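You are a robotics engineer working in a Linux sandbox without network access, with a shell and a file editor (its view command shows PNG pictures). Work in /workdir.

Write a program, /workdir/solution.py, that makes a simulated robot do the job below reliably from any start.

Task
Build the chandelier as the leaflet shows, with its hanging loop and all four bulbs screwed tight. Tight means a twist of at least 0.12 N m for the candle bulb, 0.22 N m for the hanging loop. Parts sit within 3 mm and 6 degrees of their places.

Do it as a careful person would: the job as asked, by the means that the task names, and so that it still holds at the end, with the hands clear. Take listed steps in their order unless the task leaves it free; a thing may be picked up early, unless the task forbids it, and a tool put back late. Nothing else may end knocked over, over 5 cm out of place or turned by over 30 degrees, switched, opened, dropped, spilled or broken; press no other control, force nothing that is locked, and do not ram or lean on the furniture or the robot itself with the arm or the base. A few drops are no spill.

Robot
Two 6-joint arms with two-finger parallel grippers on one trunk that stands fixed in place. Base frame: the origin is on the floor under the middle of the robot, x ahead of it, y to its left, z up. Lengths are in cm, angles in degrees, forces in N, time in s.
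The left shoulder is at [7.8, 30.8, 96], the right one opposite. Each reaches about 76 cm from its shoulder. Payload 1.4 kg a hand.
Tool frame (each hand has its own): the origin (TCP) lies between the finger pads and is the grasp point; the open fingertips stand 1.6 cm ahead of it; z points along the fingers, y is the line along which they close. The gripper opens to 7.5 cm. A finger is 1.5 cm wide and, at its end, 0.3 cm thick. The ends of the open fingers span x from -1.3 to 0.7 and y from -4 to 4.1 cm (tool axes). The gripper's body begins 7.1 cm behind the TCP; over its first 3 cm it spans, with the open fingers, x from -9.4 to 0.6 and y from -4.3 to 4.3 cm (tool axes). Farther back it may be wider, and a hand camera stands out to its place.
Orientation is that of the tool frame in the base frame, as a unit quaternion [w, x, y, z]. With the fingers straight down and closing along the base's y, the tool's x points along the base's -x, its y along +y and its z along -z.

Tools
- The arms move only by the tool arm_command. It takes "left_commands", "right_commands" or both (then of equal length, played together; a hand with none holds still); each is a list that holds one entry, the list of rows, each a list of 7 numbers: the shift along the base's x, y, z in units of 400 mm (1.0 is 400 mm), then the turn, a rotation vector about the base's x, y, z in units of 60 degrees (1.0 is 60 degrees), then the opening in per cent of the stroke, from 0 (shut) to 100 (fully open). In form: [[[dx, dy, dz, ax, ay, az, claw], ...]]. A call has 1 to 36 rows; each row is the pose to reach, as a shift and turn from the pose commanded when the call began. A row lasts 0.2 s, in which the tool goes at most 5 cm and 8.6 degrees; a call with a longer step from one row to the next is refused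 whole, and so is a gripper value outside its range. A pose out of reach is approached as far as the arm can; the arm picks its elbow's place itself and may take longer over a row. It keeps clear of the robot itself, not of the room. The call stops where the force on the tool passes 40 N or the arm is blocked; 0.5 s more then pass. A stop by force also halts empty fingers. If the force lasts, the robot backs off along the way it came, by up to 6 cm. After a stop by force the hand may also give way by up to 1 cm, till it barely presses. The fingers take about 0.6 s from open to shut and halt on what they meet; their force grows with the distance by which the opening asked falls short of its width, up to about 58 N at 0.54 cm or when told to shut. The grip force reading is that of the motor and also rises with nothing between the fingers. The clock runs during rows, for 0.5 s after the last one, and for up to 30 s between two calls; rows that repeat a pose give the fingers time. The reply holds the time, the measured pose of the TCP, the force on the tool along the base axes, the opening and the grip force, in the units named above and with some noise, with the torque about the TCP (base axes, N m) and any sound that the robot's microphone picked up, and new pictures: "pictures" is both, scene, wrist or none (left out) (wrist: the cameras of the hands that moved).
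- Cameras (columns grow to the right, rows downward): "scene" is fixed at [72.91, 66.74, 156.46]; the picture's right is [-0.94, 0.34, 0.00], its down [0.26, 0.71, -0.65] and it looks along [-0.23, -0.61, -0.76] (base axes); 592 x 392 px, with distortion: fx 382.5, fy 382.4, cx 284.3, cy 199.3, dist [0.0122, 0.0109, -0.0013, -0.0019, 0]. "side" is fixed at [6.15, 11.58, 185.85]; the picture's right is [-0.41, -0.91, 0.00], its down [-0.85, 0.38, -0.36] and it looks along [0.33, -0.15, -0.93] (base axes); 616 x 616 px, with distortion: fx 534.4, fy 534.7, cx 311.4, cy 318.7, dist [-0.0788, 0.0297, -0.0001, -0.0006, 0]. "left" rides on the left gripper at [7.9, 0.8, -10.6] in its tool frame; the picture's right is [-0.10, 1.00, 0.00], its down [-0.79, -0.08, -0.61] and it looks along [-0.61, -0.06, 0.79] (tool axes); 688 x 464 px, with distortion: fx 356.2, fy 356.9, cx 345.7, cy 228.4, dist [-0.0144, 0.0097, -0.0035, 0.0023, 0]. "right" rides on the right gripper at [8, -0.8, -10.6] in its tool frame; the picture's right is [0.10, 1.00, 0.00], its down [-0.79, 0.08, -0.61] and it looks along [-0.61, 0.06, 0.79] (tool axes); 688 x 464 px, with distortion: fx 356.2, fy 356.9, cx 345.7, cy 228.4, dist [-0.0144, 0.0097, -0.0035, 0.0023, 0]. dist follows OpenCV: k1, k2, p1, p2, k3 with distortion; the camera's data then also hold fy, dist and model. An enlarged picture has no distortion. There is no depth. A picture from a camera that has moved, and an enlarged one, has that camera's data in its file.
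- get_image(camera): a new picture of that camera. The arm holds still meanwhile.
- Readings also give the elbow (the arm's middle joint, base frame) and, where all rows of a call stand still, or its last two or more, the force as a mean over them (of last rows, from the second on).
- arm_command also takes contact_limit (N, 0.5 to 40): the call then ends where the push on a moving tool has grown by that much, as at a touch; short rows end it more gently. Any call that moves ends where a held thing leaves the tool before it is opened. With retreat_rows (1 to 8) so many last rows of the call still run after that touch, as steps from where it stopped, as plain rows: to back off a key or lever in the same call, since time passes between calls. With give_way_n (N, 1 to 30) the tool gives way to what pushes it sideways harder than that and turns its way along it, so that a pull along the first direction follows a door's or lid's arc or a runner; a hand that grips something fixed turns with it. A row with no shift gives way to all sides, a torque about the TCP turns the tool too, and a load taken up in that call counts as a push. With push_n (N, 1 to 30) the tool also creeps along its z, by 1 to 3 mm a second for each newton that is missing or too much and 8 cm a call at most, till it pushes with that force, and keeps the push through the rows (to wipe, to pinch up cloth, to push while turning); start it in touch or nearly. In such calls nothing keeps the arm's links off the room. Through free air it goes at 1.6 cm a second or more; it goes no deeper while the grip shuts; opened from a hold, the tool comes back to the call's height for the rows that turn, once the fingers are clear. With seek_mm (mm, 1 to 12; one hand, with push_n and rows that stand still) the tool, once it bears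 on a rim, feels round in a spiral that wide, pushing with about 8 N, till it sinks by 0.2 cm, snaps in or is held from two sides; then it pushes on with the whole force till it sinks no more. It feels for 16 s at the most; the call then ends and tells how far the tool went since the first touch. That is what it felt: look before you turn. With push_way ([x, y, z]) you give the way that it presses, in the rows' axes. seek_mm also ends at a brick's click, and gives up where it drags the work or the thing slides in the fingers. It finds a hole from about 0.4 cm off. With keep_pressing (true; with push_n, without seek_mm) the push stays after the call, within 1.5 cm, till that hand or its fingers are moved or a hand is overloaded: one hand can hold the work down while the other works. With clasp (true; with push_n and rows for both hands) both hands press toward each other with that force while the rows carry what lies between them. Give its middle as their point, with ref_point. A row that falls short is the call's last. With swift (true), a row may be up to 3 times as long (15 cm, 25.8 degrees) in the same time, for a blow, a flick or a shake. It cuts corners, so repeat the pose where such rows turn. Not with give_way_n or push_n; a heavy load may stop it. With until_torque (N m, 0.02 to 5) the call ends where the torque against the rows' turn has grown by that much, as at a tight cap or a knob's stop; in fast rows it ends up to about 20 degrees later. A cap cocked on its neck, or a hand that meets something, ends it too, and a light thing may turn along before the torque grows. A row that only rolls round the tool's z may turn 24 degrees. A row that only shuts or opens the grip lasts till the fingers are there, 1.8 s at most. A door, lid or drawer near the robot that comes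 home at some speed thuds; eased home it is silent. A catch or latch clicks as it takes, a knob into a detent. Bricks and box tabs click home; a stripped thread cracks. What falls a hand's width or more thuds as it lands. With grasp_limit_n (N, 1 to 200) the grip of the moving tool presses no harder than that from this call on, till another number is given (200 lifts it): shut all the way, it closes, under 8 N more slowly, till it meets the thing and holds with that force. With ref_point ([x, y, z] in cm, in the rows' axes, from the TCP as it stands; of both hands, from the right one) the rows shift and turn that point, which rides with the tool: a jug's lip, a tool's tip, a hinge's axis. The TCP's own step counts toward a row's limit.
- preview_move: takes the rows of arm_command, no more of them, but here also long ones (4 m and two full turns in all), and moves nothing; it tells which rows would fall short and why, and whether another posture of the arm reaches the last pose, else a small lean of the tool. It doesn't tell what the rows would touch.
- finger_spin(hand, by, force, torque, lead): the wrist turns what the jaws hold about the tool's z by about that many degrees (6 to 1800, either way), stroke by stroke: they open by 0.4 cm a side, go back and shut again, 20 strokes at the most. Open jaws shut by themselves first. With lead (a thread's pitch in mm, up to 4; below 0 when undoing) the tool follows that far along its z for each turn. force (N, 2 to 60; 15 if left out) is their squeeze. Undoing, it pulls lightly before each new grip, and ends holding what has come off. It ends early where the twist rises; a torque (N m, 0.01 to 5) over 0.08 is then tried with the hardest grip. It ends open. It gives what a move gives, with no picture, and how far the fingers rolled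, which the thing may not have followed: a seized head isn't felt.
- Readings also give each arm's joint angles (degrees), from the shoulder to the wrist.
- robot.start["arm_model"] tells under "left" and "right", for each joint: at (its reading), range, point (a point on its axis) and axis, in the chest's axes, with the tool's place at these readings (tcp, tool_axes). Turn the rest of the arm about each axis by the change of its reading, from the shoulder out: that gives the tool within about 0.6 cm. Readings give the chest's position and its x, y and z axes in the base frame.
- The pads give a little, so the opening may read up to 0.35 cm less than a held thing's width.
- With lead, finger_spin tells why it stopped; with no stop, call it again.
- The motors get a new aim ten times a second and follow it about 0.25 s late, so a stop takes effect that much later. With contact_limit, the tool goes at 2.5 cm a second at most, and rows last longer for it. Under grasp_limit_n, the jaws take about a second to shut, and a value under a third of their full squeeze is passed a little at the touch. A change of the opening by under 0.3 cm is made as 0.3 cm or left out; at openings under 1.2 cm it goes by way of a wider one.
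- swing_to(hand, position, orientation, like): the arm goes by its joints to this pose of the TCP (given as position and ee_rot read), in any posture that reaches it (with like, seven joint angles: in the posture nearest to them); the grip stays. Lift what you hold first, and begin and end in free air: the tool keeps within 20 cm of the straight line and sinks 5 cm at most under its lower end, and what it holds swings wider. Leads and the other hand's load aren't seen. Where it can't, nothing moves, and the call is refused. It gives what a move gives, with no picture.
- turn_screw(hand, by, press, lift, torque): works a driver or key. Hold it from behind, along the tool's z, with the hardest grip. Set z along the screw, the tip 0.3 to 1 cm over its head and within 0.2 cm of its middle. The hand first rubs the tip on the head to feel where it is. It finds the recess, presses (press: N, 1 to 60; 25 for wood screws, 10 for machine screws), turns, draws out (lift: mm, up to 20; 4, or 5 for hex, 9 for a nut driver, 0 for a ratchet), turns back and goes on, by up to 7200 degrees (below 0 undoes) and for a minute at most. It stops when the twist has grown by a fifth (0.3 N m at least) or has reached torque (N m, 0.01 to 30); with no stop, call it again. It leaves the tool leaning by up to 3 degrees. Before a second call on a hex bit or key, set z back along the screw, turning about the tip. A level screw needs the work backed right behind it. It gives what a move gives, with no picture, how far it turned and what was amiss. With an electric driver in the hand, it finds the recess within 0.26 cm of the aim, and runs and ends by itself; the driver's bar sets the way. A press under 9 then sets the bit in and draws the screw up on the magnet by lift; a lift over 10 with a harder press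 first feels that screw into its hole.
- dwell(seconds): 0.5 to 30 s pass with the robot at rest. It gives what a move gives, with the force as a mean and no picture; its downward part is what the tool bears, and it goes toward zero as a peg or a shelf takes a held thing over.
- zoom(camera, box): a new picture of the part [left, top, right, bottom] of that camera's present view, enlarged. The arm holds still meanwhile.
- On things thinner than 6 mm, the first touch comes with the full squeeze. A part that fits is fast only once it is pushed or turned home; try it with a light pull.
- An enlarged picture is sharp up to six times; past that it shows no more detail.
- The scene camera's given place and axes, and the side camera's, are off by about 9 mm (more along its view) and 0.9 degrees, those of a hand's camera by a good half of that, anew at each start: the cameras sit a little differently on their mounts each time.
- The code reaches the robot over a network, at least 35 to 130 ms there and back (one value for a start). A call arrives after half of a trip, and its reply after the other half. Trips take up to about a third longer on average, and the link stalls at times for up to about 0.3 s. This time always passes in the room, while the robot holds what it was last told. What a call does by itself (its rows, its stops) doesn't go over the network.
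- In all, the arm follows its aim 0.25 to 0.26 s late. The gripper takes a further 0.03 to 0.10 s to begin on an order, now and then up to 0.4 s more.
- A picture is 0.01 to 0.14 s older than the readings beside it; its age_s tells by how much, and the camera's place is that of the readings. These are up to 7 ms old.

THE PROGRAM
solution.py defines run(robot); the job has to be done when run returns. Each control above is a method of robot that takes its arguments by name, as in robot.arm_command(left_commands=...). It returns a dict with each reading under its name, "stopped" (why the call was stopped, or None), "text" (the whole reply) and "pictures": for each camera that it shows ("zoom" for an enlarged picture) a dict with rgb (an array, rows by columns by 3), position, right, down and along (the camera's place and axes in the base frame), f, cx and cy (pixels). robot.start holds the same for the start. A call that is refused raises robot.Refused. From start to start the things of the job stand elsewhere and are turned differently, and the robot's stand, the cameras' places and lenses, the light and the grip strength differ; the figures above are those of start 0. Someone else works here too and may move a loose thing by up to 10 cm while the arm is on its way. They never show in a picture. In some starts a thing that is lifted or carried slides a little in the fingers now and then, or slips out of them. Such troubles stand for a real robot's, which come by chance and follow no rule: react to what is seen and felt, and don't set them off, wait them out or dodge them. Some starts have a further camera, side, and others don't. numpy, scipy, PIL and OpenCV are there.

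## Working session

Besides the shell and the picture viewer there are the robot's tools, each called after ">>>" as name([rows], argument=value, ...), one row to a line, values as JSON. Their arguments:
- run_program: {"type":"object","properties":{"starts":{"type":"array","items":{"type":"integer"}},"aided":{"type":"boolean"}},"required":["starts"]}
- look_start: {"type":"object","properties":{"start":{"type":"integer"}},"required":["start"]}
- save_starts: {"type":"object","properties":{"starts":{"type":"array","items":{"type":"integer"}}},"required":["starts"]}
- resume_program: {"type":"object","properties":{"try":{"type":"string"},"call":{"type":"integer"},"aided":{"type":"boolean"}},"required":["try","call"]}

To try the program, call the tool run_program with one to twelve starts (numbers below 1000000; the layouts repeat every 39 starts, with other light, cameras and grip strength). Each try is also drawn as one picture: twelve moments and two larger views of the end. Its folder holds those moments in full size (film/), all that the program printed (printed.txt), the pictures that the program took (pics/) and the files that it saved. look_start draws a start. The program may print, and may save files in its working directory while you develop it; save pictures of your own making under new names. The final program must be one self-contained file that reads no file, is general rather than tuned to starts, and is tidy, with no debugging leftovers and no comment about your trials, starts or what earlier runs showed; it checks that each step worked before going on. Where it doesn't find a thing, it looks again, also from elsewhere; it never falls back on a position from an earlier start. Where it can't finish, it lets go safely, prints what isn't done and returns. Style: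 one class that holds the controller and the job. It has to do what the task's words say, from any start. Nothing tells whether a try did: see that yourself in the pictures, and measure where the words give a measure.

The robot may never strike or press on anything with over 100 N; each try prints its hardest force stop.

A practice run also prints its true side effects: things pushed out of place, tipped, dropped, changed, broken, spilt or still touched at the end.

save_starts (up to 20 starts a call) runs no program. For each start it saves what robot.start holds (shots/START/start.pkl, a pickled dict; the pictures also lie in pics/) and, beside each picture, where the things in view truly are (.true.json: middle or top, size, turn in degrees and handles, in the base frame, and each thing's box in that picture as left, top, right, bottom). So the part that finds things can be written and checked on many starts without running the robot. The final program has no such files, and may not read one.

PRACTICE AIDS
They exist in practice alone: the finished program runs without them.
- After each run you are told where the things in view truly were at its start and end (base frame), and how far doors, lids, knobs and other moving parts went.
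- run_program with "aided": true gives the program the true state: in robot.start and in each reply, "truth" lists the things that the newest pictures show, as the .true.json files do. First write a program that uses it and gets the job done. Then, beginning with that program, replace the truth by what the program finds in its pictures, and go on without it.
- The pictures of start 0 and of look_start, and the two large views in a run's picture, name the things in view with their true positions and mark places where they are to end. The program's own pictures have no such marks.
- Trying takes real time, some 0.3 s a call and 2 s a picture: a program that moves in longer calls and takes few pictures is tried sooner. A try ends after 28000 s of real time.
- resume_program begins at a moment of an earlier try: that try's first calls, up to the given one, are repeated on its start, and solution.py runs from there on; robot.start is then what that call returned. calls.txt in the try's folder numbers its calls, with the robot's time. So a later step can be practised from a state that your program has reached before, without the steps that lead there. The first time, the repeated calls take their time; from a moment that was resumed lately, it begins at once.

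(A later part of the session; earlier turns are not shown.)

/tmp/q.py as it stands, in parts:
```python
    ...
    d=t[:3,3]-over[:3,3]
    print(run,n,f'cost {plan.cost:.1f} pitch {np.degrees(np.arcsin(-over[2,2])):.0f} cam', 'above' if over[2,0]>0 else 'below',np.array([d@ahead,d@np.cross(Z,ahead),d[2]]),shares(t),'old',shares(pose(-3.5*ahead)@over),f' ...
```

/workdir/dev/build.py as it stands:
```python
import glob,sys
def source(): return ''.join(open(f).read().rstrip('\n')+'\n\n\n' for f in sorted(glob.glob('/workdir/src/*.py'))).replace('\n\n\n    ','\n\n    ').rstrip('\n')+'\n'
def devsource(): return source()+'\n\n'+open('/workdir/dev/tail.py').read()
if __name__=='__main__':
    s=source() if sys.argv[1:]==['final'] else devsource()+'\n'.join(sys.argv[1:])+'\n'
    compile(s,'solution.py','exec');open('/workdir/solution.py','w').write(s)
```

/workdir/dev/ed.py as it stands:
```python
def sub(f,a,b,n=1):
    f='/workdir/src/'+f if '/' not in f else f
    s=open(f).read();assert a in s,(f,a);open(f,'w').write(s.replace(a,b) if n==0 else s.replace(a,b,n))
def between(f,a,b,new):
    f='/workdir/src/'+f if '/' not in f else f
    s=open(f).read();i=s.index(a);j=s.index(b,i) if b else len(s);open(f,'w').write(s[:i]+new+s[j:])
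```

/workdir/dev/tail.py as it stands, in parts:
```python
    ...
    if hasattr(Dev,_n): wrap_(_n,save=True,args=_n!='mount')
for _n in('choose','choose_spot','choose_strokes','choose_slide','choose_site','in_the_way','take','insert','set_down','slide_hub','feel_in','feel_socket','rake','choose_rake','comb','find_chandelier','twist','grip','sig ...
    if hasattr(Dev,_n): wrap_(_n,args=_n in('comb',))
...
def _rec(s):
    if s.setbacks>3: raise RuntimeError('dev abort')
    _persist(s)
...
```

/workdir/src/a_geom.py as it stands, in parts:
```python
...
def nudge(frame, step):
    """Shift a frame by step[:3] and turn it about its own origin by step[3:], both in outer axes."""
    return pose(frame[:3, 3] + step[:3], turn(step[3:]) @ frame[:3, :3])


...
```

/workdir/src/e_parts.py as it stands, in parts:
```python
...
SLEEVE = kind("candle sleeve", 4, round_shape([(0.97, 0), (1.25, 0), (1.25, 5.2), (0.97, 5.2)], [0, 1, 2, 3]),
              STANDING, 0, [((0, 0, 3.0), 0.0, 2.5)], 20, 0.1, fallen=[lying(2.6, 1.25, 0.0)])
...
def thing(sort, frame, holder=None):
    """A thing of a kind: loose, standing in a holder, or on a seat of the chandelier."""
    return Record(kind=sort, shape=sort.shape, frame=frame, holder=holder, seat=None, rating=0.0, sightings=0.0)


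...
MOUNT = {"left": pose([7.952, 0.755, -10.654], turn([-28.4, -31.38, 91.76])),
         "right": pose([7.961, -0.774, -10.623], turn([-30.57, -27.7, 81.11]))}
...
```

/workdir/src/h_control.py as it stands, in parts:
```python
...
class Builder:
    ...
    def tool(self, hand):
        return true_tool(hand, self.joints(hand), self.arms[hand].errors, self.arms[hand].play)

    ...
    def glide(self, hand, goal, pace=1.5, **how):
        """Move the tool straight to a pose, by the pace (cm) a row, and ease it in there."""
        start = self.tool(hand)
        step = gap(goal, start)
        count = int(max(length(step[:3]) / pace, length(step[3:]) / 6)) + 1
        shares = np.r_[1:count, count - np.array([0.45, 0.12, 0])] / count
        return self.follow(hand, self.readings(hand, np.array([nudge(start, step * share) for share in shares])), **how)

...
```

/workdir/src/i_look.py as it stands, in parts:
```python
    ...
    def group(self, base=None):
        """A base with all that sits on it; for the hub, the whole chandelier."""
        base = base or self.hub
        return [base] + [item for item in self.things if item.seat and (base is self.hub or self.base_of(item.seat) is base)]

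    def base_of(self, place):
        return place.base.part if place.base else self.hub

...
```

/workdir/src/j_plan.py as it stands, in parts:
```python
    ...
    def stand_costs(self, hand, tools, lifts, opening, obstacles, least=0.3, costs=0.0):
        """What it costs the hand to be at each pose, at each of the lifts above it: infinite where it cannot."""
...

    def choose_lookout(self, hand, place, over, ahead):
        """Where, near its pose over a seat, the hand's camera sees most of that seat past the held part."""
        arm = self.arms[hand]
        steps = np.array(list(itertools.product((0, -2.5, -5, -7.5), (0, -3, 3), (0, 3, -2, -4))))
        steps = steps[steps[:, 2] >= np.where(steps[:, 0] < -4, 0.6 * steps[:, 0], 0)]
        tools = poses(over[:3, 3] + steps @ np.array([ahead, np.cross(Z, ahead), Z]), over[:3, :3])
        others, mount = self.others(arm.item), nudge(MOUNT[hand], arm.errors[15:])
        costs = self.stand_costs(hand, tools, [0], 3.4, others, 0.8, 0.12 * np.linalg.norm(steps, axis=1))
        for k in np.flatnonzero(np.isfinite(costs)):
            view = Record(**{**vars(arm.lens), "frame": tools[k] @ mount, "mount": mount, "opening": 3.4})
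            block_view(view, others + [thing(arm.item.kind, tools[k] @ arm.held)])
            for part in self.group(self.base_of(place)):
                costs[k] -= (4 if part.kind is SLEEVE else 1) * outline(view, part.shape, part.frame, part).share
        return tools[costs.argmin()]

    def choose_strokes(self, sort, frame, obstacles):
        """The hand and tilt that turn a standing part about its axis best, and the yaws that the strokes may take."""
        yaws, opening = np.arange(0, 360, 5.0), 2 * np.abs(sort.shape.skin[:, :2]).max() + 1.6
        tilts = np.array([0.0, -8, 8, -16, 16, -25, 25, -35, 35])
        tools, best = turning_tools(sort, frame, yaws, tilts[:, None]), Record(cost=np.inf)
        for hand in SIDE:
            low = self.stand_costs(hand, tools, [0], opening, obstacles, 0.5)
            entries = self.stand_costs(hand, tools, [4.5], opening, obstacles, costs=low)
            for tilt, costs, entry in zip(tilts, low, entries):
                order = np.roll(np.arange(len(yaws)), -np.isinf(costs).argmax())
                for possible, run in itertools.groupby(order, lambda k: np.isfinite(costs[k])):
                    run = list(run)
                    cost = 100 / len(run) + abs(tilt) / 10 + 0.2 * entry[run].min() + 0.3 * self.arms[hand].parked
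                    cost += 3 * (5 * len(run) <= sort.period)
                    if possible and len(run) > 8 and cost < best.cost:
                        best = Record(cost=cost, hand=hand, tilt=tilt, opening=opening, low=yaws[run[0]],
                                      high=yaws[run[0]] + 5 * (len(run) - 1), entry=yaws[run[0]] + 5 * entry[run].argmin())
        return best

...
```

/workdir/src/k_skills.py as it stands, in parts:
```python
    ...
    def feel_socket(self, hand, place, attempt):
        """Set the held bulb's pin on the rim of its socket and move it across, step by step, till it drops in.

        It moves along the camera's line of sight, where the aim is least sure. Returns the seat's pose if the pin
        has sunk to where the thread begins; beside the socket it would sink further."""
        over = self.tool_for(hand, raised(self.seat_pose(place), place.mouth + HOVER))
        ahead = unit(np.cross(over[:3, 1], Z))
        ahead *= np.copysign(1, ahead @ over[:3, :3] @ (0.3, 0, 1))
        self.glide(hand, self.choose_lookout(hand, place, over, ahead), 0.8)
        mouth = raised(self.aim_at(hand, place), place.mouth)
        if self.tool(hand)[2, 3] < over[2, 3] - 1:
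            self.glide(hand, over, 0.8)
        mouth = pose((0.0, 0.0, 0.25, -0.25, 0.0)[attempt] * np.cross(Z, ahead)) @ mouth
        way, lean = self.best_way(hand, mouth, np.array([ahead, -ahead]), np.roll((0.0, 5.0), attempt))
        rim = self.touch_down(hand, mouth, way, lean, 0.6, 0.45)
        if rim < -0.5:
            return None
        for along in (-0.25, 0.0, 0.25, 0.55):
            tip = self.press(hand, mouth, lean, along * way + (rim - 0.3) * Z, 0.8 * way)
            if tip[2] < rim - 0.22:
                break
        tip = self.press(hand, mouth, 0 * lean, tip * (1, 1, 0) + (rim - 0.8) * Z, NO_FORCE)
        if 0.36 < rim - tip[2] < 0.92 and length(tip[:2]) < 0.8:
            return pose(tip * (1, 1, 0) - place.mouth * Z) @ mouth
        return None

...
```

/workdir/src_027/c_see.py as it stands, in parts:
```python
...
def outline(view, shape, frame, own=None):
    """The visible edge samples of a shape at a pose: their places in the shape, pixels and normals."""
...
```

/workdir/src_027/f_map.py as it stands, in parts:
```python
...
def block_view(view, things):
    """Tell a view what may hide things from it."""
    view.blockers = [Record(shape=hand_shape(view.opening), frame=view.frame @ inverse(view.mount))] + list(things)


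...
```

```bash
cd /workdir; cat > /tmp/e.py <<'E'
from ed import *
between('j_plan.py','    def choose_lookout(','    def choose_strokes(','''    def choose_lookout(self, hand, place, over, ahead):
        """Where, near its pose over a seat, the hand's camera sees most of that seat past the held part."""
        arm, aside = self.arms[hand], np.cross(Z, ahead)
        others, mount = self.others(arm.item), nudge(MOUNT[hand], arm.errors[15:])
        steps = np.array([np.r_[side * aside - back * ahead + lift * Z, dip * aside]
                          for back, side, lift, dip in itertools.product((0, 2.5, 5, 7.5), (0, -3, 3), (0, 3, -2, -4), (0, 25))
                          if lift >= -0.6 * back * (back > 4)])
        costs = np.linalg.norm(steps * ([0.12] * 3 + [0.04] * 3), axis=1)
        halfway, tools = (np.array([nudge(over, step * share) for step in steps]) for share in (0.5, 1.0))
        costs[np.isinf(self.stand_costs(hand, halfway, [0], 3.4, others))] = np.inf
        costs = self.stand_costs(hand, tools, [0], 3.4, others, 0.5, costs)
        for k in np.flatnonzero(np.isfinite(costs)):
            view = Record(**{**vars(arm.lens), "frame": tools[k] @ mount, "mount": mount, "opening": 3.4})
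            block_view(view, others + [thing(arm.item.kind, tools[k] @ arm.held)])
            for part in self.group(self.base_of(place)):
                costs[k] -= (4 if part.kind is SLEEVE else 2) * outline(view, part.shape, part.frame, part).share
        return tools[costs.argmin()]

''')
sub('k_skills.py','''        if self.tool(hand)[2, 3] < over[2, 3] - 1:
            self.glide(hand, over, 0.8)
''','''        self.glide(hand, over, 0.8)
''')
E
PYTHONPATH=/workdir/dev python /tmp/e.py; cd dev; sed -i "s/np.array(\[d@ahead,d@np.cross(Z,ahead),d\[2\]\])/np.array([d@ahead,d@np.cross(Z,ahead),d[2],np.degrees(np.arcsin(-t[2,2]))])/" /tmp/q.py;  PYTHONPATH=$PYTHONPATH:. python /tmp/q.py | awk '/below/ || NR%4==0'; grep -n "def nudge" -A8 ../src/a_geom.py
```

```text
027_start12 817 cost 1.8 pitch 45 cam above [-2.5 -0.   0.  70. ] [0.58 0.8  0.86] old [0.19 0.17 0.32] 0.49
027_start12 1112 cost 18.0 pitch 30 cam above [ 0.  0.  3. 30.] [0.27 0.52 0.81] old [0.01 0.28 0.  ] 0.51
027_start12 1191 cost 6.6 pitch 30 cam below [-2.5 -3.   0.  55. ] [0.13 0.66 0.74] old [0.12 0.   0.54] 0.13
027_start15 686 cost 5.6 pitch 23 cam above [ 0.   0.   3.  22.5] [0.22 0.62 0.77] old [0.02 0.45 0.01] 0.91
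027_start15 756 cost 9.2 pitch 15 cam below [-5.  0.  3. 40.] [0.12 0.   0.55] old [0.11 0.   0.42] 0.12
027_start17 713 cost 5.5 pitch 8 cam below [-5.  -3.  -2.  32.5] [0.11 0.64 0.92] old [0.   0.   0.43] 0.33
027_start17 778 cost 13.2 pitch 15 cam below [-7.5 -3.  -2.  40. ] [0.34 0.73 0.85] old [0.12 0.   0.42] 0.66
027_start17 783 cost 13.6 pitch 15 cam below [-7.5 -3.  -2.  40. ] [0.34 0.73 0.85] old [0.12 0.   0.42] 0.61
027_start18 570 cost 2.9 pitch 38 cam above [-5.   3.  -2.  62.5] [0.37 0.67 0.79] old [0.01 0.   0.  ] 0.47
027_start18 753 cost 3.7 pitch 15 cam below [-7.5  3.  -2.  40. ] [0.31 0.74 0.71] old [0.12 0.   0.37] 0.61
027_start18 770 cost 3.6 pitch 15 cam below [-7.5  3.  -2.  40. ] [0.31 0.74 0.71] old [0.12 0.   0.37] 0.61
027_start18 870 cost 5.1 pitch 37 cam above [-2.5  3.   0.  62.5] [0.52 0.67 0.84] old [0.03 0.05 0.  ] 0.58
027_start39 792 cost 5.4 pitch 45 cam above [-2.5  3.   0.  70. ] [0.38 0.73 0.92] old [0.01 0.04 0.07] 0.14
027_start4 725 cost 4.1 pitch 30 cam below [-5.  3. -2. 55.] [0.31 0.7  0.72] old [0.12 0.   0.5 ] 0.41
027_start4 917 cost 2.7 pitch 45 cam above [-2.5  3.   0.  70. ] [0.43 0.74 0.9 ] old [0.1  0.09 0.21] 0.29
027_start42 769 cost 2.1 pitch 45 cam above [-2.5 -0.   0.  70. ] [0.6  0.78 0.85] old [0.26 0.15 0.36] 0.86
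027_start42 974 cost 2.3 pitch 45 cam above [-2.5 -0.   0.  70. ] [0.58 0.8  0.92] old [0.21 0.14 0.29] 0.90
027_start44 775 cost 13.4 pitch 15 cam below [-7.5  3.  -2.  40. ] [0.3  0.73 0.7 ] old [0.12 0.   0.35] 0.53
027_start44 861 cost 4.1 pitch 30 cam below [-7.5  3.   0.  55. ] [0.35 0.69 0.87] old [0.12 0.   0.48] 0.20
027_start44 896 cost 3.6 pitch 30 cam below [-7.5  3.   0.  55. ] [0.35 0.69 0.87] old [0.12 0.   0.48] 0.13
027_start44 915 cost 3.8 pitch 30 cam below [-7.5  3.   0.  55. ] [0.35 0.69 0.87] old [0.12 0.   0.48] 0.15
027_start44 934 cost 3.8 pitch 30 cam below [-7.5  3.   0.  55. ] [0.36 0.69 0.87] old [0.12 0.   0.48] 0.18
027_start48 593 cost 1.1 pitch 68 cam below [-2.5  3.   0.  67.5] [0.33 0.7  0.91] old [0.26 0.7  0.67] 0.59
027_start48 814 cost 1.8 pitch 45 cam above [-5.  0. -2. 70.] [0.49 0.78 0.85] old [0.15 0.03 0.09] 0.49
028_start42 627 cost 2.9 pitch 30 cam below [-5.  3.  0. 55.] [0.32 0.72 0.78] old [0.12 0.   0.59] 0.43
028_start42 709 cost 3.7 pitch 45 cam above [-2.5 -0.   0.  70. ] [0.58 0.77 0.86] old [0.25 0.15 0.31] 0.54
028_start42 786 cost 7.6 pitch 30 cam below [-7.5  3.   0.  55. ] [0.34 0.72 0.72] old [0.11 0.   0.57] 0.18
029_start10 763 cost 4.6 pitch 8 cam below [-7.5  3.  -4.  32.5] [0.33 0.74 0.72] old [0.08 0.   0.44] 0.51
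029_start10 792 cost 4.6 pitch 8 cam below [-7.5  3.  -4.  32.5] [0.34 0.74 0.72] old [0.08 0.   0.44] 0.64
029_start10 869 cost 4.6 pitch 8 cam below [-7.5  3.  -4.  32.5] [0.33 0.74 0.72] old [0.08 0.   0.44] 0.61
44:def nudge(frame, step):
45-    """Shift a frame by step[:3] and turn it about its own origin by step[3:], both in outer axes."""
46-    return pose(frame[:3, 3] + step[:3], turn(step[3:]) @ frame[:3, :3])
47-
48-
49-def raised(frames, height):
50-    return pose(height * Z) @ frames
51-
52-
```

```bash
cd /workdir; sed -i 's/\[0.12\] \* 3 + \[0.04\] \* 3/[0.12] * 3 + [0.07] * 3/' src/j_plan.py; sed -i "s/'choose_site','in_the_way'/'choose_site','choose_lookout','find_seats','in_the_way'/" dev/tail.py; cd dev; (time PYTHONPATH=$PYTHONPATH:. python mock.py 1) 2>&1 | tail -8 & (cd /workdir/dev; PYTHONPATH=$PYTHONPATH:. python mock.py 3 2>&1 | tail -5); wait; cat mock.py | head -70
```

```text
The chandelier is built.
1 calls 644 t 1391 pics 168 cpu 62 seated 20

real	1m9.953s
user	1m2.864s
sys	0m0.496s
The chandelier is built.
3 calls 630 t 1378 pics 163 cpu 86 seated 20
"kinematic dry run of the plan: python mock.py map..."
import sys,pickle,time,os
from build import devsource
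exec(devsource())
ALL={q.name:q for q in AT_START+(LEAFLET,RACK,ARM)}
class Rob:
    Refused=KeyError
    def __init__(s):
        s.start=pickle.load(open('/workdir/shots/0/start.pkl','rb'));s.st={k:v for k,v in s.start.items() if k!='pictures'};s.b=None
        s.cmd={h:pose(s.st[h+'_position'],Rotation.from_quat(np.roll(s.st[h+'_ee_rot'],-1)).as_matrix()) for h in SIDE}
    def arm_command(s,**k):
        for h in SIDE:
            if h+'_commands' in k:
                rows=np.array(k[h+'_commands'][0]);assert len(rows)<=36
                T=[s.cmd[h]]+[nudge(s.cmd[h],r[:6]*([40]*3+[60]*3)) for r in rows]
                for a,b in zip(T,T[1:]):
                    g=gap(b,a);assert length(g[:3])<=5 and length(g[3:])<=8.6,g
                s.cmd[h]=T[-1];s.st['t']+=0.2*len(rows)+0.6
                p=s.b.wish if s.b.wish is not None else T[-1]
                s.st[h+'_position']=list(p[:3,3]);s.st[h+'_ee_rot']=list(np.roll(Rotation.from_matrix(p[:3,:3]).as_quat(),1))
                s.st[h+'_opening']=max(rows[-1,6]*.075,s.b.width)
        return dict(s.st,stopped=None,text='')
    def get_image(s,camera,box=None):
        b=s.b;arm=b.arms[camera];L=arm.lens;size=np.array([688,464]);f,c=356.,np.array([345.,228.])
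        if box is not None:
            k=688/(box[2]-box[0]);f*=k;c=(c-box[:2])*k
        cam=b.read(camera)@MOUNT[camera];im=np.full((464,688,3),(200,160,110),np.uint8)
        v=Record(f=f,centre=c,size=size,frame=camera_pose(camera,b.joints(camera),arm.errors,arm.play),opening=s.st[camera+'_opening'],mount=nudge(MOUNT[camera],arm.errors[15:]));block_view(v,b.things)
        for t in b.things:
            d=outline(v,t.shape,t.frame,t)
            for p,a in zip(d.pixels,d.across):
                p=p-a*0.9;e=np.array([-a[1],a[0]])*d.scale*0.17
                cv2.line(im,tuple(np.round((p-e)*16).astype(int)),tuple(np.round((p+e)*16).astype(int)),(60,50,40),1,cv2.LINE_AA,4)
        pic=dict(rgb=im,f=f,cx=c[0],cy=c[1],position=cam[:3,3],right=cam[:3,0],down=cam[:3,1],along=cam[:3,2])
        return dict(s.st,stopped=None,text='',pictures={camera if box is None else 'zoom':pic})
    def zoom(s,camera,box): return s.get_image(camera,box)
VISION=bool(os.environ.get('V'))
class Mock(Dev):
    wish=None;width=0;strokes=0
    def follow(s,hand,path,*a,**k):
        s.wish=links(hand,np.array(path)[-1])[3];return super().follow(hand,path,*a,**k)
    def close_on(s,plan):
        s.width=grasps_of(plan.item.kind).width-.1;super().close_on(plan)
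    def grip(s,hand,*a):
        s.wish=s.read(hand);return super().grip(hand,*a)
    def look(s,*a,**k):
        s.pics+=1
        return super().look(*a,**k) if VISION else 1
    if not VISION:
        def sight_loose(s,h,i): s.pics+=1;return True
        def sight_held(s,*a): return True
        def sight_base(s,v,base,*a): return base.frame
        def height_of(s,v,item): return item.frame[2,3]-s.seat_pose(item.seat)[2,3]
        def search(s,*a,**k): pass
    def twist(s,h):
        p=[p for st in s.steps for p in st if p.part and not p.done][0]
        return 0.45 if p.turned>(1460 if p.kind is LOOP else 1090) else 0.0
def mock(n):
    V,T,err=pickle.load(open(f'/tmp/map{n}.pkl','rb'));del V
    r=Rob();b=r.b=Mock(r);b.pics=0;b.logf=open(f'/tmp/mock{n}.txt','w');CUR[0]=b
    b.things=[thing(ALL[q],f) for q,f in T]
    full=[t for t in b.things if t.kind is FULL_RACK][0];b.forget(full);rack=thing(RACK,full.frame);b.things+=[rack]+[thing(ARM,rack.frame@p,rack) for p in RACK_PLACES]
    for t in b.things:
        if t.kind is BULB and is_upright(t.frame): t.holder=[u for u in b.things if u.kind is BLOCK][0]
    b.hub=[t for t in b.things if t.kind is HUB][0]
    x0,y0=full.frame[0,3]-7.8,full.frame[1,3]+4.95;b.table=Record(near=x0-7.5,left=y0+39,right=y0-90.5,top=TABLE)
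    for h in SIDE: b.arms[h].errors=err[h]
    return b
if __name__=='__main__':
  os.chdir('/tmp')
```

```bash
cd /workdir; rm -f dev/resume.txt; sed -i 's/if s.setbacks>3: raise/if s.setbacks>4: raise/' dev/tail.py; python dev/build.py; rm -rf src_030; cp -r src src_030; python -c "import solution"; df -h /workdir | tail -1
```

```text
/dev/vda        252G  7.7G   74G  10% /
```

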